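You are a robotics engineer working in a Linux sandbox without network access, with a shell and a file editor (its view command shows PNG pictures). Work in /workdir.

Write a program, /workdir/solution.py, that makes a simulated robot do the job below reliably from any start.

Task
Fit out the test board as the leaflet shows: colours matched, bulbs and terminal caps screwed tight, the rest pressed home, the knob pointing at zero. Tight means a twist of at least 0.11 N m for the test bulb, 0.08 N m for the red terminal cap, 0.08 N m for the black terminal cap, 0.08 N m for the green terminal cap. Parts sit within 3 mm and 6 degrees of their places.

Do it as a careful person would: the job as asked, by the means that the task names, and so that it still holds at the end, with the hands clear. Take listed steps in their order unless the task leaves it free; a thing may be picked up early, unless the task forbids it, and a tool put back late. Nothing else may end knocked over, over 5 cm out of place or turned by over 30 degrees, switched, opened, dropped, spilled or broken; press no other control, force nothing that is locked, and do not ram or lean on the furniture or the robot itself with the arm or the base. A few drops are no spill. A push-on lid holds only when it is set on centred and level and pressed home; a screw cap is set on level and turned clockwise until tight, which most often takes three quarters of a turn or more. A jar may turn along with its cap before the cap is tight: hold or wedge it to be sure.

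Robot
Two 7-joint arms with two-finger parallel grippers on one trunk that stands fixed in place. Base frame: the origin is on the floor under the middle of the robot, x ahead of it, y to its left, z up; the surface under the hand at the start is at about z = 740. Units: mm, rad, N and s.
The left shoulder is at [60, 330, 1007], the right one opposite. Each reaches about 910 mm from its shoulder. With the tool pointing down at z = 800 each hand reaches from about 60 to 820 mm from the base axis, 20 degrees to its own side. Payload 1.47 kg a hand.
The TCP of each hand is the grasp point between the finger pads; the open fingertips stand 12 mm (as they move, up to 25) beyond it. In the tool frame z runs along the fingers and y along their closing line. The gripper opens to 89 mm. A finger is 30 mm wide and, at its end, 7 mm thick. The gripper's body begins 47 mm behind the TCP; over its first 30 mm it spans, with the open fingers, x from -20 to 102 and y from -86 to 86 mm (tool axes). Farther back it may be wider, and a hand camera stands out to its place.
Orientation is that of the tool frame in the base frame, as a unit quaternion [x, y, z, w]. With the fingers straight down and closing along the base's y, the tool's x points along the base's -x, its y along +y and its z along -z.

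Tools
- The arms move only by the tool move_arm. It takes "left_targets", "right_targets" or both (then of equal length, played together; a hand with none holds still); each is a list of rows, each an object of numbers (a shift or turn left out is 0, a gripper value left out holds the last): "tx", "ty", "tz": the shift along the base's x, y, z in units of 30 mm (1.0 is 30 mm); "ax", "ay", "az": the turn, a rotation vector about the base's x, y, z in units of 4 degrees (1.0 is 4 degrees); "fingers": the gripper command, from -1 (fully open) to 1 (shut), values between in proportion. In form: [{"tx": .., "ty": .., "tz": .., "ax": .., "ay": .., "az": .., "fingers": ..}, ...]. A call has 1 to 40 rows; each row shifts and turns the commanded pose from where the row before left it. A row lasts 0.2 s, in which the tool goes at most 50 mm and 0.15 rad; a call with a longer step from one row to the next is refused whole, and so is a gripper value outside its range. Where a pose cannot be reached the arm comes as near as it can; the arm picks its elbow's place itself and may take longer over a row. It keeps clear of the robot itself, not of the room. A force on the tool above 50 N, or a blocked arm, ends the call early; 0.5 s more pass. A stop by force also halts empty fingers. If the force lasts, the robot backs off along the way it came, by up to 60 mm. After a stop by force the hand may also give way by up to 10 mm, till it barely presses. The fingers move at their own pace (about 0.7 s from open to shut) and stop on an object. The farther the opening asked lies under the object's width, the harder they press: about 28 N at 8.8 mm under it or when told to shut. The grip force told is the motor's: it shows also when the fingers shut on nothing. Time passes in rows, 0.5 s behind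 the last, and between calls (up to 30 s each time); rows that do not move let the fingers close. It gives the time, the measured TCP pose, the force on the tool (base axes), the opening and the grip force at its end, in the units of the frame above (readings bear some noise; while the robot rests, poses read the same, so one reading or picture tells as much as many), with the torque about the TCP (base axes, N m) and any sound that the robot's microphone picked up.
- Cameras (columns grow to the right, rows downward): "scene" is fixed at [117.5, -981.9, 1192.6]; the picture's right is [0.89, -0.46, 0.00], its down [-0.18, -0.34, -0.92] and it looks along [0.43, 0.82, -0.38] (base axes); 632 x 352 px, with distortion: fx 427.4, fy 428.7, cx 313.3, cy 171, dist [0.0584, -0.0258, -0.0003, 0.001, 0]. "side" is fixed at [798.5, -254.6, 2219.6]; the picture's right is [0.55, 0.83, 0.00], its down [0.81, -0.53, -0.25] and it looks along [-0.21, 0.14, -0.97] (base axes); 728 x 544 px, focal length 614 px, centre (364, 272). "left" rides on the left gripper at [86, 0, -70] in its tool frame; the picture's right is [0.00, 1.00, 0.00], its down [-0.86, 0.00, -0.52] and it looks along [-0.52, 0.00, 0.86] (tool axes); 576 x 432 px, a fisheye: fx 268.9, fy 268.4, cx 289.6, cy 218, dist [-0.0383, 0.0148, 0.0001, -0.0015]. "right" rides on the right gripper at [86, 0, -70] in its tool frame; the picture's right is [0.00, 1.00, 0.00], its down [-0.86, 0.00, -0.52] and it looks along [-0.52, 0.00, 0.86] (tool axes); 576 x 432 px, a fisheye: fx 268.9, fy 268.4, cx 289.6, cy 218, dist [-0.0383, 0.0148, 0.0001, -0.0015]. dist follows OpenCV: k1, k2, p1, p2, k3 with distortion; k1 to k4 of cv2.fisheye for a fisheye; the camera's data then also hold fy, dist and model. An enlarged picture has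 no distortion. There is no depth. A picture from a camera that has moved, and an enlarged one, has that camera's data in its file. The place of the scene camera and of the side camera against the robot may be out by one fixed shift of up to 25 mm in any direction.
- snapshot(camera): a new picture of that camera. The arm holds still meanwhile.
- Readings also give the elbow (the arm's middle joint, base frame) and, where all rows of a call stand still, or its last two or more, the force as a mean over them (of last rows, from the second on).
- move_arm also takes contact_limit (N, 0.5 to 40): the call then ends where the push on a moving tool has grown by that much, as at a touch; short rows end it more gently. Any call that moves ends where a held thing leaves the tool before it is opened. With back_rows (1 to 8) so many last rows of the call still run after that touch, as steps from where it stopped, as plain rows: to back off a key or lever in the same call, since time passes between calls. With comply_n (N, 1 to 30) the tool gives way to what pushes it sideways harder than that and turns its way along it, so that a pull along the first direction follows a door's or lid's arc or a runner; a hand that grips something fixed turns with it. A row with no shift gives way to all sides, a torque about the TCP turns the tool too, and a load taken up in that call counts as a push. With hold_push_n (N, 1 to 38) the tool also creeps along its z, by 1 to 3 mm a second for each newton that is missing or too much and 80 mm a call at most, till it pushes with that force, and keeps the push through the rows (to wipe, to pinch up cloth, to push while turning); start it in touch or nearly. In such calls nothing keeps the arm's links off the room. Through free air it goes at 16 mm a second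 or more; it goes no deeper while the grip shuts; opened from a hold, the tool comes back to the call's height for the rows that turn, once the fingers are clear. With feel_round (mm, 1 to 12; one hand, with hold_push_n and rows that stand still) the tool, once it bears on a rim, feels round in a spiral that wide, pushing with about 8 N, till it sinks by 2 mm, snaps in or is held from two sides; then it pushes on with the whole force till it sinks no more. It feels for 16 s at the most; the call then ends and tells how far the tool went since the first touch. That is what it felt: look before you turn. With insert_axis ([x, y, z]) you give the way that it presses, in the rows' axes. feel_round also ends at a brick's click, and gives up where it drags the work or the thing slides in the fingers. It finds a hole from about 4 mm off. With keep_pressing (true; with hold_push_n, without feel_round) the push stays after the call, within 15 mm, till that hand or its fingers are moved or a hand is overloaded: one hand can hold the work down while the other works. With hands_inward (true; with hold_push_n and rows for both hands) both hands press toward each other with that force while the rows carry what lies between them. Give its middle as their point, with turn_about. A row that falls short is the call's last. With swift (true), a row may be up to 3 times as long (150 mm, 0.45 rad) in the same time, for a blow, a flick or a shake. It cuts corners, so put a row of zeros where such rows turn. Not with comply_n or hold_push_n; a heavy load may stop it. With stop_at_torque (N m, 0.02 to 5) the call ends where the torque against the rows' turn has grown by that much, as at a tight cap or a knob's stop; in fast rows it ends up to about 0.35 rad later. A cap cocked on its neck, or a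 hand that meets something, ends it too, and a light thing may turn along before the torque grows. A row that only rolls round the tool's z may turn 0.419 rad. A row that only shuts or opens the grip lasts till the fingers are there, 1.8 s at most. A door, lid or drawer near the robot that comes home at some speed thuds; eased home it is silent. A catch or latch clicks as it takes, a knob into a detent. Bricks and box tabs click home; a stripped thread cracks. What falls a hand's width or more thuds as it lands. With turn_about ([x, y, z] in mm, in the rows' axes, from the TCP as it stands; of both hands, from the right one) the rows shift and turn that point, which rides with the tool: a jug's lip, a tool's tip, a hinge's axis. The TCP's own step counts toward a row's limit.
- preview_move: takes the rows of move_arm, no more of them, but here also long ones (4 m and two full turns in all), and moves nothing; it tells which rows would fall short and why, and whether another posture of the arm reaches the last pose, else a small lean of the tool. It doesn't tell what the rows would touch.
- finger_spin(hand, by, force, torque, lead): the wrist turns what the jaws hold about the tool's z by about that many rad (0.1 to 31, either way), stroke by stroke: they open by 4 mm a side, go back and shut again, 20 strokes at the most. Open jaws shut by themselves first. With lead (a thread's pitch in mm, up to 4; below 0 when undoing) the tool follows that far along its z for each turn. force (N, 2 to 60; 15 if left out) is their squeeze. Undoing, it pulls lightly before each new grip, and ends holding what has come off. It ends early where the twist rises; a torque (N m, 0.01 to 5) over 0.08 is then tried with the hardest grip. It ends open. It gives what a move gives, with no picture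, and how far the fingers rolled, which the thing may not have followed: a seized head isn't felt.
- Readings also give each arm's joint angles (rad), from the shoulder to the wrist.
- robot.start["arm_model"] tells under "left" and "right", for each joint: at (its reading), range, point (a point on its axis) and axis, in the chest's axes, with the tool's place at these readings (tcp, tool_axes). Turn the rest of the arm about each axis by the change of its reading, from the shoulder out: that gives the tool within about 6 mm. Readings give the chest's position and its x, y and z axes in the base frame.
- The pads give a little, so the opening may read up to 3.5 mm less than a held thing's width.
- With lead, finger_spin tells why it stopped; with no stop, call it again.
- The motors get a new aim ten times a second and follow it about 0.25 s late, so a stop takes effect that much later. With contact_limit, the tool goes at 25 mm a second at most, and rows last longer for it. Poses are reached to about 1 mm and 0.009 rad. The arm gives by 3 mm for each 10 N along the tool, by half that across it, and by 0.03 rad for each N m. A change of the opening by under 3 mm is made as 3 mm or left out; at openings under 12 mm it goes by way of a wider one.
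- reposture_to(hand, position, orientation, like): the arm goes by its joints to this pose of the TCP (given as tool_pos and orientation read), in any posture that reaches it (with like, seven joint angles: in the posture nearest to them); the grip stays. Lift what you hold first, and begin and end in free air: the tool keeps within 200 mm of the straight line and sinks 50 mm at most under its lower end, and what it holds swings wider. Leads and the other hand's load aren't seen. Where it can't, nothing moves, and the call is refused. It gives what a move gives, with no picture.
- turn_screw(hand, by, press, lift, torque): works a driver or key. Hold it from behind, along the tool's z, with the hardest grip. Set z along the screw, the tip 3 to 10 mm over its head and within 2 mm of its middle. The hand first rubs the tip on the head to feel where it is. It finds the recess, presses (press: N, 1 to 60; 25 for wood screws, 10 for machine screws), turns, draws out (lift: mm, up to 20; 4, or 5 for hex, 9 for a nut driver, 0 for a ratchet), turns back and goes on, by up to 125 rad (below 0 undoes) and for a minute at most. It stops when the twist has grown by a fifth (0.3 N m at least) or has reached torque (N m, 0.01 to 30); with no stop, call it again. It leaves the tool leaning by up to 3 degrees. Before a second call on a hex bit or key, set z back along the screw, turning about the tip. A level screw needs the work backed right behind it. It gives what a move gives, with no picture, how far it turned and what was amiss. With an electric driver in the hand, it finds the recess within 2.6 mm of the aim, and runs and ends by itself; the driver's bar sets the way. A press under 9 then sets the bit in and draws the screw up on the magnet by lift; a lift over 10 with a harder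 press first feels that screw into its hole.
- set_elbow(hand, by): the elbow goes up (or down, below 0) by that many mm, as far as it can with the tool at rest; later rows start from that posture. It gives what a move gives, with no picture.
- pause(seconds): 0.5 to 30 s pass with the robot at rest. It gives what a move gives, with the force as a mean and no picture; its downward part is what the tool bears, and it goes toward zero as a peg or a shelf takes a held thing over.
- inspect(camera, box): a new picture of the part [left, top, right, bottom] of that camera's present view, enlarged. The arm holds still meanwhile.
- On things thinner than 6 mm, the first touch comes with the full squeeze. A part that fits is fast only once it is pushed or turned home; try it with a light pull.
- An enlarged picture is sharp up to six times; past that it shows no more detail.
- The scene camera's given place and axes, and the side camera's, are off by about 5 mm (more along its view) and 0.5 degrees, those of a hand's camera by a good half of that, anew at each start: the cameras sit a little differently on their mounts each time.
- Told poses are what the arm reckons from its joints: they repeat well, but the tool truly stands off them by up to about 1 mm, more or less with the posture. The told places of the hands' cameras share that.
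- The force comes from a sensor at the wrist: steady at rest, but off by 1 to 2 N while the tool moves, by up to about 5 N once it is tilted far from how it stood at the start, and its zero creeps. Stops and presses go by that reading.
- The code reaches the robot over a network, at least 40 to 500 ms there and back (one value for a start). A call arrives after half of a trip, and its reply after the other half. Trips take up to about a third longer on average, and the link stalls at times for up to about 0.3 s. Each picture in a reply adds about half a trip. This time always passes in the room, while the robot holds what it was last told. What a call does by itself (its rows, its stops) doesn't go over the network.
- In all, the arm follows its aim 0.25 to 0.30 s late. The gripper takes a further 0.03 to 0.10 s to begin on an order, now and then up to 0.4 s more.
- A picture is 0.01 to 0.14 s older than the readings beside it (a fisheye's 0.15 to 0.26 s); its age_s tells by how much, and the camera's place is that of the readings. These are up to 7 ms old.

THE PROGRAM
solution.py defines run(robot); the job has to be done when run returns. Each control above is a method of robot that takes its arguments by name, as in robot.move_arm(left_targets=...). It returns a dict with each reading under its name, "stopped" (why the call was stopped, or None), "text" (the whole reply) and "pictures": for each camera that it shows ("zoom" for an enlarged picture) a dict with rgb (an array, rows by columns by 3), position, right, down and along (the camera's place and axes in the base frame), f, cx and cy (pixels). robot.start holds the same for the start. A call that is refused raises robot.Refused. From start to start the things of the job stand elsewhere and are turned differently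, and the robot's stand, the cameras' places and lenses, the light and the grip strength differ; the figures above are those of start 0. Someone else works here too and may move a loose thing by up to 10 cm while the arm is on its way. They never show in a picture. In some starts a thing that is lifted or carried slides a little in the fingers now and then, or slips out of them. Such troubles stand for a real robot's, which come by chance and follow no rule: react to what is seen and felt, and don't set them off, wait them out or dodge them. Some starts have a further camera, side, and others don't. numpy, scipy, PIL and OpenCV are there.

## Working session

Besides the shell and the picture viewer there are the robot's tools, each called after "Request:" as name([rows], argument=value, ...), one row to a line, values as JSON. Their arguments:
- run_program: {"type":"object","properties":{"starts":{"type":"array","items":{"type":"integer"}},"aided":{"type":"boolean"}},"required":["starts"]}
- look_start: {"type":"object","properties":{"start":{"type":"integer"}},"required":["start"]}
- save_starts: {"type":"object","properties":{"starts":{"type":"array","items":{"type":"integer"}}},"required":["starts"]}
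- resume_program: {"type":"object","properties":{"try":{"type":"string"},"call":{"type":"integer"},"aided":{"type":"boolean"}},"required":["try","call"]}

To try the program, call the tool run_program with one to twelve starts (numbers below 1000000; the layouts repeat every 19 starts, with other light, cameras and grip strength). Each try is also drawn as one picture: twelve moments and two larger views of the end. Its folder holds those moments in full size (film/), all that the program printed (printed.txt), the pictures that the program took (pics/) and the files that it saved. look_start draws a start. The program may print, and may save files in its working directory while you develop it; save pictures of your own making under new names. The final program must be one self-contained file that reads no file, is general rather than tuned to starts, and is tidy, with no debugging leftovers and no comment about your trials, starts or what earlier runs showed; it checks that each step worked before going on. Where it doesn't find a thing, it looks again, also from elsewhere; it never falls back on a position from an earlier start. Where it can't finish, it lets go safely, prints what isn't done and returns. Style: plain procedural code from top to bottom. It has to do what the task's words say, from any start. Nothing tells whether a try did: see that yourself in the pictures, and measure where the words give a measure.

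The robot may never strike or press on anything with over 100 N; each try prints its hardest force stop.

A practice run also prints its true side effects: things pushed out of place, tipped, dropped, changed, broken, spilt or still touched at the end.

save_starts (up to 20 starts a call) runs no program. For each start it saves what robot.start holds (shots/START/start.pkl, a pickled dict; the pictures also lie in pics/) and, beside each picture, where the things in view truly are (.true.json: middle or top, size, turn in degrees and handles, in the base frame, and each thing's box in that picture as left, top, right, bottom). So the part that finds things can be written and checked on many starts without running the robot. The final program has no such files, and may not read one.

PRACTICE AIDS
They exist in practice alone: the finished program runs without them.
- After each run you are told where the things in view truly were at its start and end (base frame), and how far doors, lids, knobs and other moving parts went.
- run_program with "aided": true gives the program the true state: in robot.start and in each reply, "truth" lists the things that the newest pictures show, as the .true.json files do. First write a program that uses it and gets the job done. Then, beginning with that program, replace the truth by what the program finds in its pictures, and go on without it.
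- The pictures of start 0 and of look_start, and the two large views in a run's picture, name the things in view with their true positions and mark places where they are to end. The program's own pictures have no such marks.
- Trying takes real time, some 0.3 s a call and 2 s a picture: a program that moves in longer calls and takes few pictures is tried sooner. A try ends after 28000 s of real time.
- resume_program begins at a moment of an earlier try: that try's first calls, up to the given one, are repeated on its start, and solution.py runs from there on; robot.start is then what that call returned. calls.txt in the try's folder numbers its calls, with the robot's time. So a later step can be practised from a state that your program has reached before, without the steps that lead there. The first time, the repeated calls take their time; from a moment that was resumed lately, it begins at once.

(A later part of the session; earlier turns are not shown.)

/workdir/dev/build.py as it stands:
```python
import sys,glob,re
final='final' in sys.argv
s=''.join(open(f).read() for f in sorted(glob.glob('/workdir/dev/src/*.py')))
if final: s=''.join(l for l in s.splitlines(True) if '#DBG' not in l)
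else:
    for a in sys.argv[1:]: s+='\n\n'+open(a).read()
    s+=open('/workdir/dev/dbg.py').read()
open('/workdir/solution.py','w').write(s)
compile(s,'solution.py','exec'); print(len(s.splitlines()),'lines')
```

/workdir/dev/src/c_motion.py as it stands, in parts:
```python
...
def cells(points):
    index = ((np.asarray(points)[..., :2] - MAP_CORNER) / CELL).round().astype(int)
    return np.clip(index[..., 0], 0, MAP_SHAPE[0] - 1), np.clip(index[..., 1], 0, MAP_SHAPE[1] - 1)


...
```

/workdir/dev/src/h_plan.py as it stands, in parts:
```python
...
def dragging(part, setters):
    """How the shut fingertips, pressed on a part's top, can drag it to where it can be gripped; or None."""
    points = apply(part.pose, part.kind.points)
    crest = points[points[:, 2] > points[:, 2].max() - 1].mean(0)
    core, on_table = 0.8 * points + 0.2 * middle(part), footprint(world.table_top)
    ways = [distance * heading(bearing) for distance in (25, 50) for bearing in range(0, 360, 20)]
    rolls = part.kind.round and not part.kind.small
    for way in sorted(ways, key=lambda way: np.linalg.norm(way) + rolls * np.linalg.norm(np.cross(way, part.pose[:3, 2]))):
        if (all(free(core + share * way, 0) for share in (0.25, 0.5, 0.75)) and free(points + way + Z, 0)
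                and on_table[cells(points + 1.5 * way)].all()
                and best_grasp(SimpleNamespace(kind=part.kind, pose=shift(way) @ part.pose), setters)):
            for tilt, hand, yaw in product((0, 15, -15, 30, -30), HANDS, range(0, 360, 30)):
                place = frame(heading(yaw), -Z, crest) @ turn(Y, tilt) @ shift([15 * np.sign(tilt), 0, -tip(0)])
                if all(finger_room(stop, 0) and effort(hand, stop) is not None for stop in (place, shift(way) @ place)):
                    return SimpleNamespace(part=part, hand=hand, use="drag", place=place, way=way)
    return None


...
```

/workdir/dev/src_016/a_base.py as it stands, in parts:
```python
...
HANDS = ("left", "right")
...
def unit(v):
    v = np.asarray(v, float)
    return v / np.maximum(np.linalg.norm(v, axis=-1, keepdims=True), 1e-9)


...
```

```bash
cd /workdir && cat dev/src/g_find.py; cat dev/dry.py; cat dev/dryall.sh; cat dev/lg.sh; cat dev/dbg.py
```

```text
# ---------------------------------------------------------------- finding the loose parts

PATCH_STEP = 1.25


def cast_onto(view, points, level):
    """Where points appear on a level plane as seen from a view's camera."""
    camera = eye(view)[:3, 3]
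    rays = points - camera
    return camera[:2] + rays[:, :2] * (camera[2] - level) / np.maximum(-rays[:, 2:], 15)


def shows(view, point, radius):
    """Whether a view takes in all that lies within a radius of a point."""
    pixels = project(view, point + radius * np.array([X, Y, -X, -Y]))
    return bool(((pixels > 0) & (pixels < view.rgb.shape[1::-1])).all())


def evidence(view, spot, reach, known):
    """The colours round a spot, seen from above, and where they tell nothing: off the table and at known bodies."""
    half = int((reach + 95) / PATCH_STEP)
    corner, shape = spot[:2] - half * PATCH_STEP, (2 * half + 1,) * 2
    rgb = overhead(view, view.rgb, corner, shape, PATCH_STEP, spot[2])
    usable = paint(np.zeros(shape, np.uint8), (cast_onto(view, world.table_top, spot[2]) - corner)[:, ::-1] / PATCH_STEP, 1)
    fingers = [apply(place, body.points) for place, width in view.hands.values() for body in finger_solids(width)]
    for body in world.clutter + fingers + [apply(part.pose, part.kind.corners) for part in known]:
        paint(usable, (cast_onto(view, body, spot[2]) - corner)[:, ::-1] / PATCH_STEP, 0)
    usable = np.float32(cv2.erode(usable, np.ones((3, 3))) * np.isfinite(rgb[..., 0]))
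    tone = tones(view, np.nan_to_num(rgb))
    return SimpleNamespace(view=view, corner=corner, level=spot[2], usable=usable,
                           colour=lru_cache(None)(lambda colour: np.float32(likeness(tone, colour) * usable)))


def match(kind, place, patches_seen, reach):
    """Slides a part's silhouettes over the patches. Gives the best pose, its score in square mm of
    matching colour, that score's share of the area in view, and the share of the area that is in view."""
    count = int(reach / PATCH_STEP)
    score, layers = np.zeros((2 * count + 1,) * 2, np.float32), []
    for patch in patches_seen:
        outlines = [(cast_onto(patch.view, apply(place, body.points), patch.level) - patch.corner) / PATCH_STEP
                    for body in kind.solids]
        low = np.maximum(np.vstack(outlines).min(0).astype(int), count)
        high = np.minimum(np.vstack(outlines).max(0).astype(int) + 2, len(patch.usable) - count)
        if (high - low).min() < 2:
            continue
        masks = {body.colour: np.zeros(high - low, np.float32) for body in kind.solids}
        for body, points in zip(kind.solids, outlines):
            paint(masks[body.colour], (points - low)[:, ::-1], 1)
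        window = np.s_[low[0] - count:high[0] + count, low[1] - count:high[1] + count]
        for colour, mask in masks.items():
            colours = patch.colour(colour)[window]
            if colour != kind.colour:
                mask, colours = mask * (1 - masks[kind.colour]), np.maximum(colours, -0.3)
            score += cv2.matchTemplate(colours, mask, cv2.TM_CCORR)
            layers.append((patch.usable[window], mask))
    i, j = np.unravel_index(score.argmax(), score.shape)
    in_view = sum((usable[i:i + len(mask), j:j + mask.shape[1]] * mask).sum() for usable, mask in layers)
    return SimpleNamespace(kind=kind, pose=shift(PATCH_STEP * np.array([i - count, j - count, 0])) @ place,
                           score=score.max() * PATCH_STEP ** 2 / len(patches_seen), share=score.max() / (in_view + 1),
                           in_view=in_view / (sum(mask.sum() for _, mask in layers) + 1))


def middle(part):
    return apply(part.pose, part.kind.middle)


def laid(kind, attitude, spot, level):
    """The pose of a part in this attitude, with its middle over a spot and its lowest point at a level."""
    lowest = apply(attitude, kind.corners)[:, 2].min()
    return shift([*(spot[:2] - apply(attitude, kind.middle)[:2]), level - lowest]) @ attitude


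def resting_poses(kind, spot):
    """The ways in which a part may stand or lie at a spot."""
    at_rack = min([-cv2.pointPolygonTest(np.float32(rack[::2, :2]), spot[:2].tolist(), True) for rack in world.racks] + [99])
    levels = [0] * bool(at_rack > -25) + [RACK_HEIGHT] * bool(at_rack < 10)
    ways = []
    if kind.family in ("knob", "lens", "cap"):
        ways += [(np.eye(4), level) for level in levels]
    else:
        rolls = (0, 90) if kind.family == "capacitor" else (0,)
        ways += [(turn(Z, yaw) @ turn(Y, kind.lying) @ turn(Z, roll), level)
                 for yaw, roll, level in product(range(0, 360, 15), rolls, levels)]
        if at_rack < (45 if kind.family == "capacitor" else 15):
            yaws = (0,) if kind.family in ("bulb", "capacitor") else range(0, 180, 15)
            ways += [(turn(Z, yaw), 4.5 if kind is BULB else RACK_HEIGHT + kind.bottom) for yaw in yaws]
    return [laid(kind, attitude, spot, world.table + level) for attitude, level in ways]


def level_axes(part):
    """Axes through a part's middle: z up, x along the part if it lies."""
    return frame(part.pose[:3, 2] if abs(part.pose[2, 2]) < 0.9 else part.pose[:3, 0], Z, middle(part))


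def settle(part, views, spread=(2, 2, 0.3, 0.5, 0.5, 6)):
    """A part's pose fitted to the views, and how well it fits."""
    kind, sights, axes = part.kind, [(view, np.eye(4)) for view in views], level_axes(part)
    place, fit = refine(kind, part.pose, sights, axes, spread)
    if kind.family == "capacitor":
        return refine(kind, find_pins(kind, place, views), sights, axes, (0.5, 0.5, 0.2, 0.5, 0.5, 1))
    return place, fit


def check_leaning(part, views):
    """Takes a part as leaning on something if that fits the views clearly better."""
    if len(views) > 1 and not part.kind.small:
        place, fit = settle(part, views, (3, 3, 4, 8, 10, 4))
        tilt = np.degrees(np.linalg.norm(place[:3, 2] - part.pose[:3, 2] if part.kind.round else twist(part.pose, place)))
        log("    leaning", part.kind.name, part.fit, fit, float(tilt), place[:3, 3] - part.pose[:3, 3])  #DBG
        if fit > part.fit + (0.08 if tilt > 3 else 0.25):
            part.pose, part.fit = place, fit


def views_of(views, spot, radius, most=3):
    """The views that show a spot most nearly from above."""
    showing = [view for view in views if shows(view, spot, radius)] or [view for view in views if shows(view, spot, 0)]
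    return sorted(showing, key=lambda view: -unit(eye(view)[:3, 3] - spot)[2])[:most]


def matches(kinds, views, spot, reach, known):
    """Kinds and poses whose silhouettes match the colours round a spot, those that explain most first."""
    patches_seen, found = [evidence(view, spot, reach, known) for view in views_of(views, spot, 30)], []
    for kind in kinds if patches_seen else ():
        rough = sorted((match(kind, place, patches_seen, reach) for place in resting_poses(kind, spot)), key=lambda f: -f.score)
        found += [match(kind, f.pose, patches_seen, 5) for f in rough[:16]]
    return sorted((f for f in found if f.share > 0.35 and f.in_view > 0.35 and f.score > 90
                   and all(np.linalg.norm(middle(f) - middle(part)) > 15 for part in known)), key=lambda f: -f.score)


def explanations(kinds, views, spot, reach, known):
    """What the largest thing round a spot may be, as kinds with poses, the likeliest first."""
    found = matches(kinds, views, spot, reach, known)
    if found:
        found = matches(kinds, views, np.r_[middle(found[0])[:2], spot[2]], found[0].kind.radius, known)
    distinct = []
    for f in found:
        if (f.score > 0.65 * found[0].score and np.linalg.norm((middle(f) - middle(found[0]))[:2]) < found[0].kind.radius
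                and not any(f.kind is g.kind and f.pose[:3, 2] @ g.pose[:3, 2] > 0.85 for g in distinct)):
            distinct.append(f)
    for f in distinct[:5]:
        f.pose, f.fit = settle(f, views_of(views, middle(f), f.kind.radius))
        f.merit = f.fit * np.sqrt(f.score / found[0].score)
        log("    maybe", f.kind.name, middle(f), "axis", f.pose[:3, 2], "score", float(f.score), float(f.share), float(f.in_view), "fit", f.fit, "merit", float(f.merit))  #DBG
    return sorted(distinct[:5], key=lambda f: -f.merit)


def spots_of(views, colour):
    """Where the views show a colour on the open table: spots, each with how far the colour reaches round it."""
    open_table = footprint(world.table_top) & (world.fixtures < world.table + RACK_HEIGHT + 1)
    images = [likeness(tones(view, view.rgb), colour) for view in views]
    mask = np.any([mosaic(views, images, world.table + level) > 0.2 for level in (10, 30, 55)], axis=0)
    for patch in patches(opened(~opened(~mask, 3) & open_table, 4), 90):
        tiles = np.maximum(np.ceil(np.ptp(patch, axis=0) / 80), 1)
        tile_of = np.minimum((patch - patch.min(0)) // (np.ptp(patch, axis=0) / tiles + 0.01), tiles - 1) @ [100, 1]
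        for points in (patch[tile_of == tile] for tile in np.unique(tile_of)):
            yield np.r_[(points.min(0) + points.max(0)) / 2, world.table + 12], np.ptp(points, axis=0).max() / 2 + 4


def detect(views, kinds, known):
    """The parts of these kinds, each kind as often as it is listed, that the views show besides the known ones."""
    things, chosen = [], []
    for colour in sorted({kind.colour for kind in kinds}):
        alike = [kind for kind in KINDS if kind.colour == colour and any(kind is k for k in kinds)]
        for spot, reach in spots_of(views, colour):
            for _ in range(3):
                thing = explanations(alike, views, spot, reach, known + [thing[0] for thing in things])
                for part in thing[:1]:
                    check_leaning(part, views_of(views, middle(part), part.kind.radius))
                if not thing or thing[0].fit < 0.45:
                    break
                things.append(thing)
    worth, best = np.zeros((len(things), len(kinds))), {}
    for (row, thing), (column, kind) in product(enumerate(things), enumerate(kinds)):
        best[row, column] = next((part for part in thing if part.kind is kind and part.fit > 0.45), None)
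        if best[row, column] is not None:
            worth[row, column] = best[row, column].merit * np.sqrt(max(part.share for part in thing))
    for part in filter(None, (best[pair] for pair in zip(*linear_sum_assignment(-worth)))):
        if part.kind is KNOB:
            part.pose = aim_pointer(part.pose, views_of(views, middle(part), KNOB.radius)[0])
        chosen.append(SimpleNamespace(kind=part.kind, pose=part.pose, fit=part.fit, grip={}, done=False, setbacks=0))
        log("  found", part.kind.name, middle(part), "axis", part.pose[:3, 2], "share", float(part.share), "fit", part.fit)  #DBG
    return chosen
"""dry run of the whole job on saved scenes with a kinematic robot and perfect perception"""
import sys; sys.path.insert(0,'/workdir/dev')
from topview import *
from fake import Fake
import time
class F(Fake):
    verbose=False
    def move_arm(s,**k):
        r=super().move_arm(**k); r['text']=''
        if 'feel_round' in k:
            h=[h for h in S.HANDS if h+'_targets' in k][0]; s.put(h,S.shift(-(W.held[h].kind.entry+2)*S.Z)@s.pose(h)); r['text']='heard: snap'
        elif 'hold_push_n' in k: r['text']=''
        return r
    def finger_spin(s,hand,**k): s.r=dict(s.r,text='rose to the torque'); s.n+=1; return s.r
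def shuts_on(h,w): W.robot.r[h+'_width']=w; W.readings=W.robot.r; return True
S.shuts_on=shuts_on
S.refine=lambda kind,place,*a:(place,1.0)
S.aim_pointer=lambda p,v:p
S.press_home=S.screw_tight=lambda *a:(True,0); S.turn_to_zero=lambda *a:True; S.find_pins=lambda k,p,*a:p; S.map_fixtures=lambda v:None
_drag=S.drag
def drag(g):
    g.part.pose=S.shift(g.way)@g.part.pose; _drag(g)
S.drag=drag
def sink(h,goal,*a): S.nudge(h,goal+2.5*S.Z-S.tool(h)[:3,3]); W.sounds=["snap"]
S.sink=sink
S.event=lambda *a,**k:None
for n in map(int,sys.argv[1:]):
    S.DBG.file=open(f'/tmp/dry{n}.txt','w',buffering=1)
    robot=F(n); S.begin(robot); load_scene(n); t=time.time(); truth_parts=list(W.parts)
    def stock(v):
        for p in truth_parts:
            if not any(p is q for q in W.parts) and p.pose is not None: W.parts.append(p)
        S.redraw()
    S.take_stock=stock
    for p in W.parts: p.fit=1.0
    bad=[]; S.persist(S.make_safe)
    while W.steps:
        if not S.persist(S.advance,W.steps[0][0]): bad.append(W.steps[0][0].name)
        W.steps.pop(0)
    for h in S.HANDS: S.rest(h)
    print(n,'calls',robot.n,'time',round(robot.r['time']),'cpu',round(time.time()-t),bad,flush=True)
cd /workdir; export OMP_NUM_THREADS=1
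python3 dev/dry.py 0 2 4 6 8 10 12 14 16 18 > /tmp/d1.txt 2>&1 &
python3 dev/dry.py 1 3 5 7 9 11 13 15 17 > /tmp/d2.txt 2>&1
wait; cat /tmp/d1.txt /tmp/d2.txt | uniq -c | cut -c1-160
#!/bin/bash
grep -vE "swing|maybe|leaning|found|stock|true_up" $1/log.txt | sed -e 's/stopped in row [0-9]* ([a-z]* hand): //; s/the force on the tool changed by as much as was asked/TOUCH/; s/; the commanded pose is now the measured one//; s/it sank and bears again, or is held from two sides/SANK/; s/the [a-z]* tool went since the first touch/went/; s/> move_arm//; s/.contact_limit.: /cl/; s/.hold_push_n.: /push/; s/.feel_round.: /feel/; s/stops so far: [0-9]*, the hardest at [0-9]* N//; s/  */ /g' | cut -c1-200


import pickle, traceback, time, os
np.set_printoptions(precision=2, suppress=True, linewidth=200)
DBG = SimpleNamespace(file=None, views=[], calls=0, events=[])


def log(*words):
    if DBG.file is None:
        DBG.file = open("log.txt" if os.path.basename(os.getcwd()) != "workdir" else "/tmp/log.txt", "w", buffering=1)
    t = getattr(world, "readings", {}).get("time", 0)
    print(f"[{DBG.calls} {t:.0f}]", *[f"{w:.2f}" if isinstance(w, float) else w for w in words], file=DBG.file)


def record(name, arguments, reply):
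    DBG.calls += 1
    extra = " | ".join(l for l in reply["text"].split("\n") if not l.startswith(("left_", "right_", "chest", "time", "left joints", "right joints", "stops so far")))
    if name != "inspect" and (extra.strip() or name not in ("move_arm", "reposture_to") or len(arguments) > 1 and name == "move_arm"):
        hand = arguments.get("hand") or ("left" if "left_targets" in arguments else "right")
        log("   >", name, hand, {k: v for k, v in arguments.items() if "targets" not in k and k not in ("hand", "like", "position", "orientation", "insert_axis")}, tool(hand)[:3, 3], "F", reply.get(hand + "_ft_force"),
            "w", opening(hand), extra.replace("; the commanded pose now lies on the row's line, as far along as the tool got", "")[:260])


def record_view(view):
    view.call = DBG.calls
    view.number = len(DBG.views)
    DBG.views.append(SimpleNamespace(**{k: v for k, v in vars(view).items() if k != "rgb"}))


def event(name, **data):
    with open("events.pkl" if os.path.basename(os.getcwd()) != "workdir" else "/tmp/events.pkl", "ab") as f:
        pickle.dump(dict(name=name, call=DBG.calls, **data), f)


job = run


def run(robot):
    try:
        job(robot)
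    except Exception:
        log(traceback.format_exc())
        print(traceback.format_exc()[-600:])
    pickle.dump(dict(views=DBG.views, mount=world.mount, mount_error=world.mount_error), open("views.pkl", "wb"))
    print("cpu", round(time.process_time()))
```

```bash
cd /workdir && cat dev/topview.py && OMP_NUM_THREADS=1 python3 dev/topview.py 18 && grep -vE "swing|> " /tmp/dry18.txt | tail -60 | cut -c1-170
```

```text
import sys; sys.path.insert(0,'/workdir/dev')
from data import *
RUN={n:(f'runs/013_start{n}' if n in(4,8) or n>9 else f'runs/012_start{n}') for n in range(19)}
def load_scene(n):
    d=pickle.load(open(f'/workdir/dev/scene{n}.pkl','rb'))
    for k,v in d['world'].items(): setattr(W,k,v)
    K={k.name:k for k in S.KINDS}
    W.parts=[S.SimpleNamespace(kind=K[a],pose=p,grip={},done=False,setbacks=0) for a,p in d['parts']]; W.held=dict.fromkeys(S.HANDS); W.steps=list(S.STEPS); W.failed_grasps=[]; W.to_look_at=[]; S.redraw()
def top(n,step=1.3):
    V=views(RUN[n])[:24]; load_scene(n); corner=np.array([190.,-680]); shape=(int(760/step),int(1360/step))
    best=np.full(shape,1e9); im=np.zeros(shape+(3,),np.uint8); g=np.moveaxis(np.indices(shape),0,-1)*step+corner
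    for v in V:
        a=S.overhead(v,v.rgb,corner,shape,step,748); d=np.linalg.norm(g-S.eye(v)[:2,3],axis=-1); d[~np.isfinite(a[...,0])]=1e9
        m=d<best; im[m]=a[m]; best[m]=d[m]
    for p in W.parts:
        c=(S.middle(p)[:2]-corner)/step; cv2.circle(im,(int(c[1]),int(c[0])),int(p.kind.radius/step+3),(0,255,255),1)
    return im[::-1,::-1]
if __name__=='__main__':
    mont([top(int(n)) for n in sys.argv[1:]],2,'/workdir/pics/a.png')
[4435 618] SET link left [566.73  81.09 788.41] cost 0.23
[4437 621]   grip link left 1 fit 1.00 foot moved [0. 0. 0.] turned [0. 0. 0.] 
[4438 624]   over [ 0.  0. 15.]
[4443 630]   seated link 1.00 [0. 0. 0.] [0. 0. 0.]
[4443 630] SETBACK the link cannot be reached
[4450 638] SETBACK the link cannot be reached
[4456 644] SETBACK the link cannot be reached
[4462 650] SETBACK the link cannot be reached
[4519 730] SETBACK the link cannot be reached
[4525 737] SETBACK the link cannot be reached
[4531 743] SETBACK the link cannot be reached
[4537 749] SETBACK the link cannot be reached
[4593 826] SETBACK the link cannot be reached
[4599 834] SETBACK the link cannot be reached
[4605 839] SETBACK the link cannot be reached
[4611 845] SETBACK the link cannot be reached
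[4667 923] SETBACK the link cannot be reached
[4673 930] SETBACK the link cannot be reached
[4679 936] SETBACK the link cannot be reached
[4685 942] PICK knob right axial [ 605.17 -284.74  749.34] cost 0.06 z [ 0. -0. -1.] w 31.96 49.96
[4688 946]   hover knob fit 1.00 1.00 moved [0. 0. 0.] [0. 0. 0.]
[4690 953] SET knob right [617.44 -48.83 776.51] cost 0.02
[4692 956]   grip knob right 1 fit 1.00 foot moved [0. 0. 0.] turned [0. 0. 0.] 
[4693 959]   over [ 0.   0.  13.5]
[4698 965]   seated knob 1.00 [0. 0. 0.] [0. 0. 0.]
[4698 965] PICK orange lens right carry [ 817.93 -279.55  748.48] cost 30.89 z [ 0.31  0.   -0.95] w 17.00 35.00
[4702 971]   hover orange lens fit 1.00 1.00 moved [0. 0. 0.] [0. 0. 0.]
[4705 978]   grip orange lens right 1 fit 1.00 foot moved [0. 0. 0.] turned [0. 0. 0.] 
[4705 978] PUT orange lens right [462.   -46.   740.01] z [ 0.26  0.16 -0.95]
[4708 983]   grip orange lens right 1 fit 1.00 foot moved [0. 0. 0.] turned [0. 0. 0.] 
[4711 991] PICK orange lens right axial [462.  -46.  748.1] cost 0.05 z [ 0.  0. -1.] w 16.98 34.98
[4713 993]   hover orange lens fit 1.00 1.00 moved [0. 0. 0.] [0. 0. 0.]
[4715 1000] SET orange lens right [ 637.55 -110.8   775.01] cost 4.51
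[4717 1003]   grip orange lens right 1 fit 1.00 foot moved [0. 0. 0.] turned [0. 0. 0.] 
[4718 1007]   over [ 0.   0.  11.3]
[4723 1012]   seated orange lens 1.00 [0. 0. 0.] [0. 0. 0.]
[4723 1012] PICK green lens right axial [ 593.24 -184.39  748.23] cost 0.24 z [ 0.   -0.01 -1.  ] w 16.91 34.91
[4726 1016]   hover green lens fit 1.00 1.00 moved [0. 0. 0.] [0. 0. 0.]
[4728 1023] SET green lens right [ 599.55 -110.86  775.01] cost 3.10
[4730 1027]   grip green lens right 1 fit 1.00 foot moved [0. 0. 0.] turned [0. 0. 0.] 
[4731 1030]   over [ 0.   0.  11.3]
[4736 1035]   seated green lens 1.00 [0. 0. 0.] [0. 0. 0.]
[4736 1035] PICK red terminal cap left axial [ 455.57 -104.96  749.07] cost 0.06 z [-0.  0. -1.] w 18.70 36.70
[4741 1045]   hover red terminal cap fit 1.00 1.00 moved [0. 0. 0.] [0. 0. 0.]
[4743 1051] SET red terminal cap left [551.41 -26.94 782.01] cost 3.00
[4745 1054]   grip red terminal cap left 1 fit 1.00 foot moved [0. 0. 0.] turned [0. 0. 0.] 
[4746 1057]   over [ 0.   0.  14.5]
[4752 1064]   seated red terminal cap 1.00 [0. 0. 0.] [0. 0. 0.]
[4752 1064] PICK black terminal cap right axial [ 630.49 -237.03  749.03] cost 0.05 z [ 0. -0. -1.] w 18.70 36.70
[4755 1068]   hover black terminal cap fit 1.00 1.00 moved [0. 0. 0.] [0. 0. 0.]
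[4757 1075] SET black terminal cap right [551.48 -70.94 782.01] cost 3.01
[4760 1081]   grip black terminal cap right 1 fit 1.00 foot moved [0. 0. 0.] turned [0. 0. 0.] 
[4761 1084]   over [ 0.   0.  14.5]
[4767 1091]   seated black terminal cap 1.00 [0. 0. 0.] [0. 0. 0.]
[4767 1091] PICK green terminal cap right axial [ 543.32 -332.68  749.16] cost 0.08 z [ 0.  0. -1.] w 18.70 36.70
[4770 1095]   hover green terminal cap fit 1.00 1.00 moved [0. 0. 0.] [0. 0. 0.]
[4772 1102] SET green terminal cap right [ 551.55 -114.94  782.01] cost 3.02
[4774 1105]   grip green terminal cap right 1 fit 1.00 foot moved [0. 0. 0.] turned [0. 0. 0.] 
[4775 1108]   over [ 0.   0.  14.5]
[4781 1115]   seated green terminal cap 1.00 [0. 0. 0.] [0. 0. 0.]
```

View /workdir/pics/a.png

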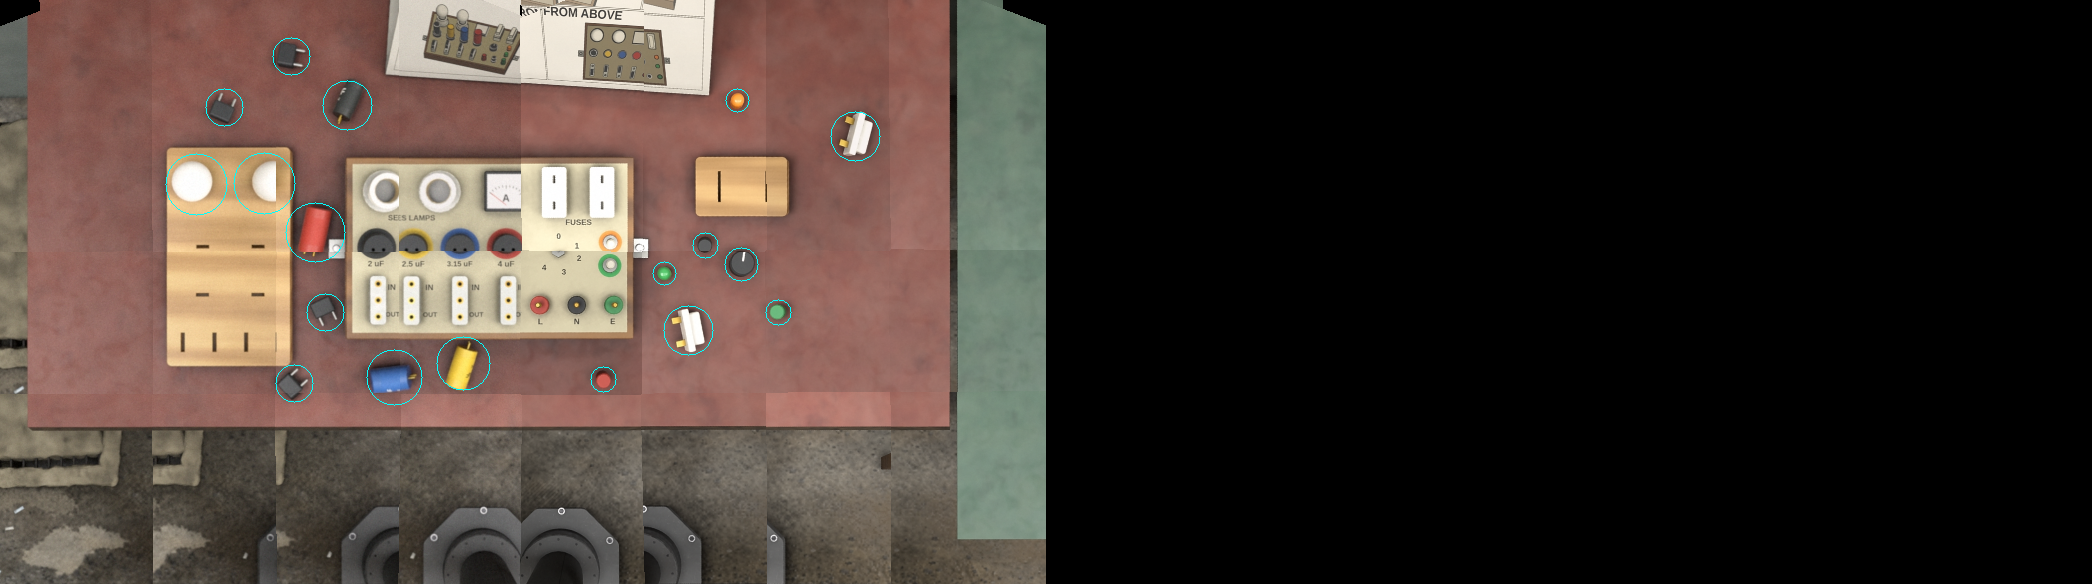

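```bash
cd /workdir && python3 - <<'E'
import re
p='dev/src/h_plan.py'; s=open(p).read()
s=s.replace("for distance in (25, 50) for bearing","for distance in (25, 50, 75, 100) for bearing")
s=s.replace("product((0, 15, -15, 30, -30), HANDS","product((0, 15, -15, 30, -30, 45, -45), HANDS")
s=s.replace("on_table[cells(points + 1.5 * way)].all()","on_table[cells(points + way + 25 * unit(way))].all()")
open(p,'w').write(s)
E
python3 dev/build.py && export OMP_NUM_THREADS=1 && time python3 dev/dry.py 18 && grep -E "DRAG|SETBACK|PICK link" /tmp/dry18.txt | cut -c1-170
```

```text
2083 lines
Setback: the link had to be dragged free
18 calls 359 time 906 cpu 64 []
[227 424] PICK link left carry [809.61 388.   746.14] cost 28.31 z [ 0.19 -0.09 -0.98] w 29.00 47.00
[242 454] PICK link right side [462.   136.   746.01] cost 8.90 z [-0.  0. -1.] w 29.00 47.00
[265 496] PICK link left carry [450.75 297.57 746.18] cost 29.39 z [ 0. -0. -1.] w 29.00 41.00
[276 519] PICK link right side [462.   136.   746.01] cost 8.79 z [-0. -0. -1.] w 29.00 47.00
[298 560] PICK link left carry [543.45 257.17 746.13] cost 30.70 z [ 0. -0. -1.] w 29.00 43.00
[312 588] PICK link right side [462.   136.   746.01] cost 8.76 z [-0. -0. -1.] w 29.00 47.00
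[334 630] DRAG link left [782.11 334.66 745.94] [-93.97  34.2    0.  ] [ 0.5   0.   -0.87]
[340 645] SETBACK the link had to be dragged free
[347 653] PICK link left carry [782.11 334.66 745.94] cost 29.20 z [ 0.03  0.2  -0.98] w 29.00 47.00
[360 679] PICK link right side [462.   136.   746.01] cost 9.08 z [ 0. -0. -1.] w 29.00 47.00
real	1m4.950s
user	1m2.963s
sys	0m0.428s
```

Request:
run_program(starts=[56,47,50,52,55,45])

```text
start 56: the program ran to its end; ended at 1779 s after 874 calls; force stops 0; side effects: none; picture: runs/022_start56/film.png
truly, at the start (base frame, mm): test bulb middle [710.0, 425.0, 782.0], turned -90.0 degrees; test bulb middle [710.0, 335.0, 782.0], turned -90.0 degrees; fuse carrier middle [772.0, -431.0, 752.0], turned -105.0 degrees; fuse carrier middle [519.0, -214.0, 752.0], turned -79.0 degrees; black capacitor middle [812.0, 229.0, 752.0], turned -24.0 degrees; shorting link middle [451.0, 298.0, 746.0], turned -47.0 degrees; yellow capacitor middle [477.0, 78.0, 753.0], turned 162.0 degrees; shorting link middle [809.0, 388.0, 746.0], turned -24.0 degrees; blue capacitor middle [458.0, 167.0, 755.0], turned 97.0 degrees; shorting link middle [876.0, 300.0, 746.0], turned -101.0 degrees; red capacitor middle [646.0, 270.0, 756.0], turned 78.0 degrees; shorting link middle [543.0, 257.0, 746.0], turned -155.0 degrees; regulator knob middle [604.0, -284.0, 749.0], turned -98.0 degrees; orange lens middle [817.0, -279.0, 748.0], turned -88.0 degrees; green lens middle [592.0, -184.0, 748.0], turned 124.0 degrees; red terminal cap middle [455.0, -105.0, 749.0], turned 139.0 degrees
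truly, at the end (base frame, mm): test bulb middle [699.0, 105.0, 816.0], turned -26.0 degrees; test bulb middle [699.0, 185.0, 816.0], turned -81.0 degrees; fuse carrier middle [697.0, -100.0, 796.0], turned 90.0 degrees; fuse carrier middle [696.0, -45.0, 796.0], turned 90.0 degrees; black capacitor middle [631.0, 193.0, 805.0], turned -90.0 degrees; shorting link middle [566.0, 137.0, 793.0], turned -90.0 degrees; yellow capacitor middle [631.0, 137.0, 807.0], turned -90.0 degrees; shorting link middle [547.0, 193.0, 793.0], turned -91.0 degrees; blue capacitor middle [631.0, 81.0, 808.0], turned -90.0 degrees; shorting link middle [547.0, 25.0, 793.0], turned 90.0 degrees; red capacitor middle [631.0, 26.0, 810.0], turned -90.0 degrees; shorting link middle [566.0, 81.0, 793.0], turned 90.0 degrees; regulator knob middle [617.0, -49.0, 786.0], turned -90.0 degrees; orange lens middle [637.0, -111.0, 783.0], turned 4.0 degrees; green lens middle [599.0, -111.0, 783.0], turned 122.0 degrees; red terminal cap middle [551.0, -27.0, 791.0], turned 147.0 degrees
Setback: the link had to be dragged free
The board is fitted out.
cpu 109

start 47: the program ran to its end; ended at 1848 s after 862 calls; force stops 0; side effects: none; picture: runs/022_start47/film.png
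truly, at the start (base frame, mm): test bulb middle [586.0, 373.0, 759.0], turned 166.0 degrees; test bulb middle [710.0, 185.0, 782.0], turned -90.0 degrees; fuse carrier middle [662.0, -323.0, 752.0], turned -21.0 degrees; fuse carrier middle [459.0, -184.0, 752.0], turned -6.0 degrees; black capacitor middle [570.0, 131.0, 752.0], turned 87.0 degrees; shorting link middle [820.0, 228.0, 746.0], turned -123.0 degrees; yellow capacitor middle [627.0, 129.0, 753.0], turned 116.0 degrees; shorting link middle [846.0, 157.0, 746.0], turned 150.0 degrees; blue capacitor middle [450.0, 113.0, 755.0], turned -2.0 degrees; shorting link middle [766.0, 117.0, 746.0], turned -109.0 degrees; red capacitor middle [412.0, 39.0, 756.0], turned 105.0 degrees; shorting link middle [836.0, 70.0, 746.0], turned 149.0 degrees; regulator knob middle [598.0, -436.0, 749.0], turned -74.0 degrees; orange lens middle [469.0, -288.0, 748.0], turned -107.0 degrees; green lens middle [442.0, -328.0, 748.0], turned -145.0 degrees; red terminal cap middle [516.0, -332.0, 749.0], turned -114.0 degrees
truly, at the end (base frame, mm): test bulb middle [699.0, -45.0, 816.0], turned 10.0 degrees; test bulb middle [699.0, 35.0, 816.0], turned -82.0 degrees; fuse carrier middle [696.0, -250.0, 796.0], turned 90.0 degrees; fuse carrier middle [696.0, -195.0, 796.0], turned 90.0 degrees; black capacitor middle [631.0, 43.0, 805.0], turned -90.0 degrees; shorting link middle [567.0, -13.0, 793.0], turned -90.0 degrees; yellow capacitor middle [631.0, -13.0, 807.0], turned 90.0 degrees; shorting link middle [547.0, 43.0, 793.0], turned -90.0 degrees; blue capacitor middle [631.0, -68.0, 808.0], turned -90.0 degrees; shorting link middle [548.0, -125.0, 793.0], turned -90.0 degrees; red capacitor middle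 [631.0, -125.0, 810.0], turned 90.0 degrees; shorting link middle [567.0, -69.0, 793.0], turned 90.0 degrees; regulator knob middle [617.0, -199.0, 786.0], turned -89.0 degrees; orange lens middle [637.0, -261.0, 783.0], turned -107.0 degrees; green lens middle [599.0, -261.0, 783.0], turned -147.0 degrees; red terminal cap middle [551.0, -177.0, 791.0], turned -75.0 degrees
Setback: the link had to be dragged free
The board is fitted out.
cpu 90

start 50: the program ran to its end; ended at 1867 s after 881 calls; force stops 0; side effects: none; picture: runs/022_start50/film.png
truly, at the start (base frame, mm): test bulb middle [518.0, 280.0, 759.0], turned 161.0 degrees; test bulb middle [720.0, 225.0, 758.0], turned -85.0 degrees; fuse carrier middle [491.0, -435.0, 752.0], turned 1.0 degrees; fuse carrier middle [619.0, -417.0, 752.0], turned -160.0 degrees; black capacitor middle [373.0, 420.0, 752.0], turned -5.0 degrees; shorting link middle [871.0, 305.0, 746.0], turned 128.0 degrees; yellow capacitor middle [392.0, 36.0, 753.0], turned -67.0 degrees; shorting link middle [610.0, 254.0, 746.0], turned -168.0 degrees; blue capacitor middle [594.0, 555.0, 755.0], turned -41.0 degrees; shorting link middle [787.0, 398.0, 746.0], turned -72.0 degrees; red capacitor middle [416.0, 232.0, 756.0], turned 156.0 degrees; shorting link middle [808.0, 283.0, 746.0], turned 148.0 degrees; regulator knob middle [482.0, -336.0, 749.0], turned -43.0 degrees; orange lens middle [538.0, -225.0, 748.0], turned 0.0 degrees; green lens middle [600.0, -186.0, 748.0], turned -174.0 degrees; red terminal cap middle [411.0, -48.0, 749.0], turned -29.0 degrees
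truly, at the end (base frame, mm): test bulb middle [649.0, 105.0, 816.0], turned -39.0 degrees; test bulb middle [649.0, 185.0, 816.0], turned 18.0 degrees; fuse carrier middle [646.0, -100.0, 796.0], turned 90.0 degrees; fuse carrier middle [647.0, -45.0, 796.0], turned -90.0 degrees; black capacitor middle [581.0, 194.0, 805.0], turned 90.0 degrees; shorting link middle [516.0, 81.0, 793.0], turned -90.0 degrees; yellow capacitor middle [581.0, 138.0, 807.0], turned -90.0 degrees; shorting link middle [497.0, 25.0, 793.0], turned -90.0 degrees; blue capacitor middle [581.0, 81.0, 808.0], turned 90.0 degrees; shorting link middle [516.0, 137.0, 793.0], turned -90.0 degrees; red capacitor middle [581.0, 26.0, 810.0], turned -90.0 degrees; shorting link middle [497.0, 193.0, 793.0], turned -90.0 degrees; regulator knob middle [567.0, -49.0, 786.0], turned -90.0 degrees; orange lens middle [587.0, -111.0, 783.0], turned -66.0 degrees; green lens middle [549.0, -111.0, 783.0], turned 6.0 degrees; red terminal cap middle [501.0, -27.0, 791.0], turned -24.0 degrees
Setback: the link had to be dragged free
Setback: the orange lens could not be gripped
The board is fitted out.
cpu 94

start 52: the program ran to its end; ended at 2572 s after 1373 calls; force stops 0; side effects: tb block tipped; tb block on the floor; tb capacitor black on the floor; tb block was pushed out of place; picture: runs/022_start52/film.png
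truly, at the start (base frame, mm): test bulb middle [718.0, 431.0, 759.0], turned 6.0 degrees; test bulb middle [679.0, 300.0, 758.0], turned -49.0 degrees; fuse carrier middle [652.0, -396.0, 754.0], turned -126.0 degrees; fuse carrier middle [561.0, -314.0, 752.0], turned -115.0 degrees; black capacitor middle [661.0, 256.0, 776.0], turned -160.0 degrees; shorting link middle [518.0, 167.0, 746.0], turned -114.0 degrees; yellow capacitor middle [382.0, -159.0, 753.0], turned 72.0 degrees; shorting link middle [680.0, 175.0, 746.0], turned 110.0 degrees; blue capacitor middle [415.0, 161.0, 755.0], turned -151.0 degrees; shorting link middle [333.0, 246.0, 746.0], turned -36.0 degrees; red capacitor middle [358.0, 79.0, 756.0], turned -7.0 degrees; shorting link middle [395.0, 420.0, 746.0], turned -110.0 degrees; regulator knob middle [561.0, -407.0, 749.0], turned -61.0 degrees; orange lens middle [608.0, -517.0, 748.0], turned -158.0 degrees; green lens middle [472.0, -593.0, 748.0], turned 92.0 degrees; red terminal cap middle [476.0, -266.0, 749.0], turned 6.0 degrees
truly, at the end (base frame, mm): test bulb middle [599.0, 5.0, 816.0], turned 62.0 degrees; test bulb middle [599.0, 85.0, 816.0], turned 65.0 degrees; fuse carrier middle [597.0, -200.0, 796.0], turned 90.0 degrees; fuse carrier middle [596.0, -145.0, 796.0], turned 90.0 degrees; black capacitor middle [421.0, 80.0, 12.0], turned 119.0 degrees; shorting link middle [448.0, -75.0, 793.0], turned -91.0 degrees; yellow capacitor middle [531.0, 37.0, 807.0], turned 90.0 degrees; shorting link middle [466.0, 37.0, 793.0], turned 90.0 degrees; blue capacitor middle [531.0, -18.0, 808.0], turned -90.0 degrees; shorting link middle [447.0, 93.0, 793.0], turned -90.0 degrees; red capacitor middle [531.0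, -75.0, 810.0], turned 90.0 degrees; shorting link middle [467.0, -19.0, 793.0], turned -90.0 degrees; regulator knob middle [361.0, -18.0, 756.0], turned 135.0 degrees; orange lens middle [537.0, -211.0, 783.0], turned 171.0 degrees; green lens middle [499.0, -211.0, 783.0], turned 124.0 degrees; red terminal cap middle [451.0, -127.0, 791.0], turned -22.0 degrees
Setback: the black capacitor is not where it was
Setback: the black capacitor could not be passed on
Setback: the black capacitor slipped out of the fingers
Setback: the yellow capacitor could not be gripped
Setback: the yellow capacitor could not be gripped
Setback: the left hand was stopped on its way
Setback: the link slipped out of the fingers
Setback: the right hand was stopped on its way
Setback: the knob slipped out of the fingers
Setback: the knob did not go in
Setback: the knob cannot be set in as it is held
Setback: the knob is not where it was
Setback: the knob is not where it was
Setback: the knob did not go in
Setback: the knob cannot be set in as it is held
Setback: the knob is not where it was
Not done: black capacitor, knob
cpu 182

start 55: the program ran to its end; ended at 1790 s after 829 calls; force stops 0; side effects: none; picture: runs/022_start55/film.png
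truly, at the start (base frame, mm): test bulb middle [789.0, 284.0, 759.0], turned 91.0 degrees; test bulb middle [617.0, 212.0, 758.0], turned -83.0 degrees; fuse carrier middle [367.0, -239.0, 752.0], turned 61.0 degrees; fuse carrier middle [560.0, -473.0, 752.0], turned -20.0 degrees; black capacitor middle [347.0, 124.0, 752.0], turned 86.0 degrees; shorting link middle [665.0, 453.0, 746.0], turned -35.0 degrees; yellow capacitor middle [706.0, 120.0, 753.0], turned 145.0 degrees; shorting link middle [510.0, 222.0, 746.0], turned 45.0 degrees; blue capacitor middle [333.0, 269.0, 755.0], turned 84.0 degrees; shorting link middle [422.0, 199.0, 746.0], turned -153.0 degrees; red capacitor middle [482.0, 505.0, 756.0], turned -71.0 degrees; shorting link middle [352.0, 199.0, 746.0], turned 131.0 degrees; regulator knob middle [442.0, -293.0, 749.0], turned -86.0 degrees; orange lens middle [709.0, -174.0, 748.0], turned -172.0 degrees; green lens middle [757.0, -331.0, 748.0], turned -115.0 degrees; red terminal cap middle [576.0, -210.0, 749.0], turned -11.0 degrees
truly, at the end (base frame, mm): test bulb middle [599.0, 135.0, 816.0], turned -70.0 degrees; test bulb middle [599.0, 55.0, 816.0], turned -34.0 degrees; fuse carrier middle [597.0, -95.0, 796.0], turned 90.0 degrees; fuse carrier middle [597.0, -150.0, 796.0], turned 90.0 degrees; black capacitor middle [531.0, 143.0, 805.0], turned -90.0 degrees; shorting link middle [466.0, 87.0, 793.0], turned 89.0 degrees; yellow capacitor middle [531.0, 87.0, 807.0], turned 90.0 degrees; shorting link middle [466.0, 31.0, 793.0], turned -90.0 degrees; blue capacitor middle [531.0, 31.0, 808.0], turned -90.0 degrees; shorting link middle [448.0, -25.0, 793.0], turned -90.0 degrees; red capacitor middle [531.0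, -25.0, 810.0], turned 90.0 degrees; shorting link middle [447.0, 143.0, 793.0], turned -90.0 degrees; regulator knob middle [517.0, -99.0, 786.0], turned -90.0 degrees; orange lens middle [537.0, -161.0, 783.0], turned 128.0 degrees; green lens middle [499.0, -161.0, 783.0], turned -88.0 degrees; red terminal cap middle [451.0, -77.0, 791.0], turned -67.0 degrees
Setback: the link had to be dragged free
Setback: the link had to be dragged free
The board is fitted out.
cpu 88

start 45: the program ran to its end; ended at 1740 s after 822 calls; force stops 0; side effects: none; picture: runs/022_start45/film.png
truly, at the start (base frame, mm): test bulb middle [739.0, 583.0, 759.0], turned -154.0 degrees; test bulb middle [660.0, 385.0, 782.0], turned -90.0 degrees; fuse carrier middle [745.0, -139.0, 752.0], turned -22.0 degrees; fuse carrier middle [628.0, -386.0, 752.0], turned -176.0 degrees; black capacitor middle [396.0, 461.0, 752.0], turned -71.0 degrees; shorting link middle [414.0, 299.0, 746.0], turned -102.0 degrees; yellow capacitor middle [419.0, 52.0, 753.0], turned -97.0 degrees; shorting link middle [378.0, 384.0, 746.0], turned 44.0 degrees; blue capacitor middle [425.0, 225.0, 755.0], turned -111.0 degrees; shorting link middle [731.0, 328.0, 746.0], turned 74.0 degrees; red capacitor middle [468.0, 553.0, 756.0], turned 127.0 degrees; shorting link middle [727.0, 175.0, 746.0], turned 143.0 degrees; regulator knob middle [542.0, -297.0, 749.0], turned 94.0 degrees; orange lens middle [496.0, -252.0, 748.0], turned 27.0 degrees; green lens middle [447.0, -162.0, 748.0], turned 74.0 degrees; red terminal cap middle [415.0, -209.0, 749.0], turned -72.0 degrees
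truly, at the end (base frame, mm): test bulb middle [649.0, 155.0, 816.0], turned -147.0 degrees; test bulb middle [649.0, 235.0, 816.0], turned -87.0 degrees; fuse carrier middle [647.0, -50.0, 797.0], turned 90.0 degrees; fuse carrier middle [646.0, 5.0, 796.0], turned -90.0 degrees; black capacitor middle [581.0, 244.0, 805.0], turned 90.0 degrees; shorting link middle [516.0, 187.0, 793.0], turned 89.0 degrees; yellow capacitor middle [581.0, 187.0, 807.0], turned -90.0 degrees; shorting link middle [516.0, 131.0, 793.0], turned 89.0 degrees; blue capacitor middle [581.0, 131.0, 808.0], turned -90.0 degrees; shorting link middle [497.0, 243.0, 793.0], turned -90.0 degrees; red capacitor middle [581.0, 75.0, 810.0], turned 90.0 degrees; shorting link middle [497.0, 75.0, 793.0], turned -90.0 degrees; regulator knob middle [567.0, 1.0, 786.0], turned -89.0 degrees; orange lens middle [587.0, -61.0, 783.0], turned 57.0 degrees; green lens middle [549.0, -61.0, 783.0], turned 73.0 degrees; red terminal cap middle [501.0, 23.0, 791.0], turned -37.0 degrees
Setback: the link did not go in
The board is fitted out.
cpu 91
```

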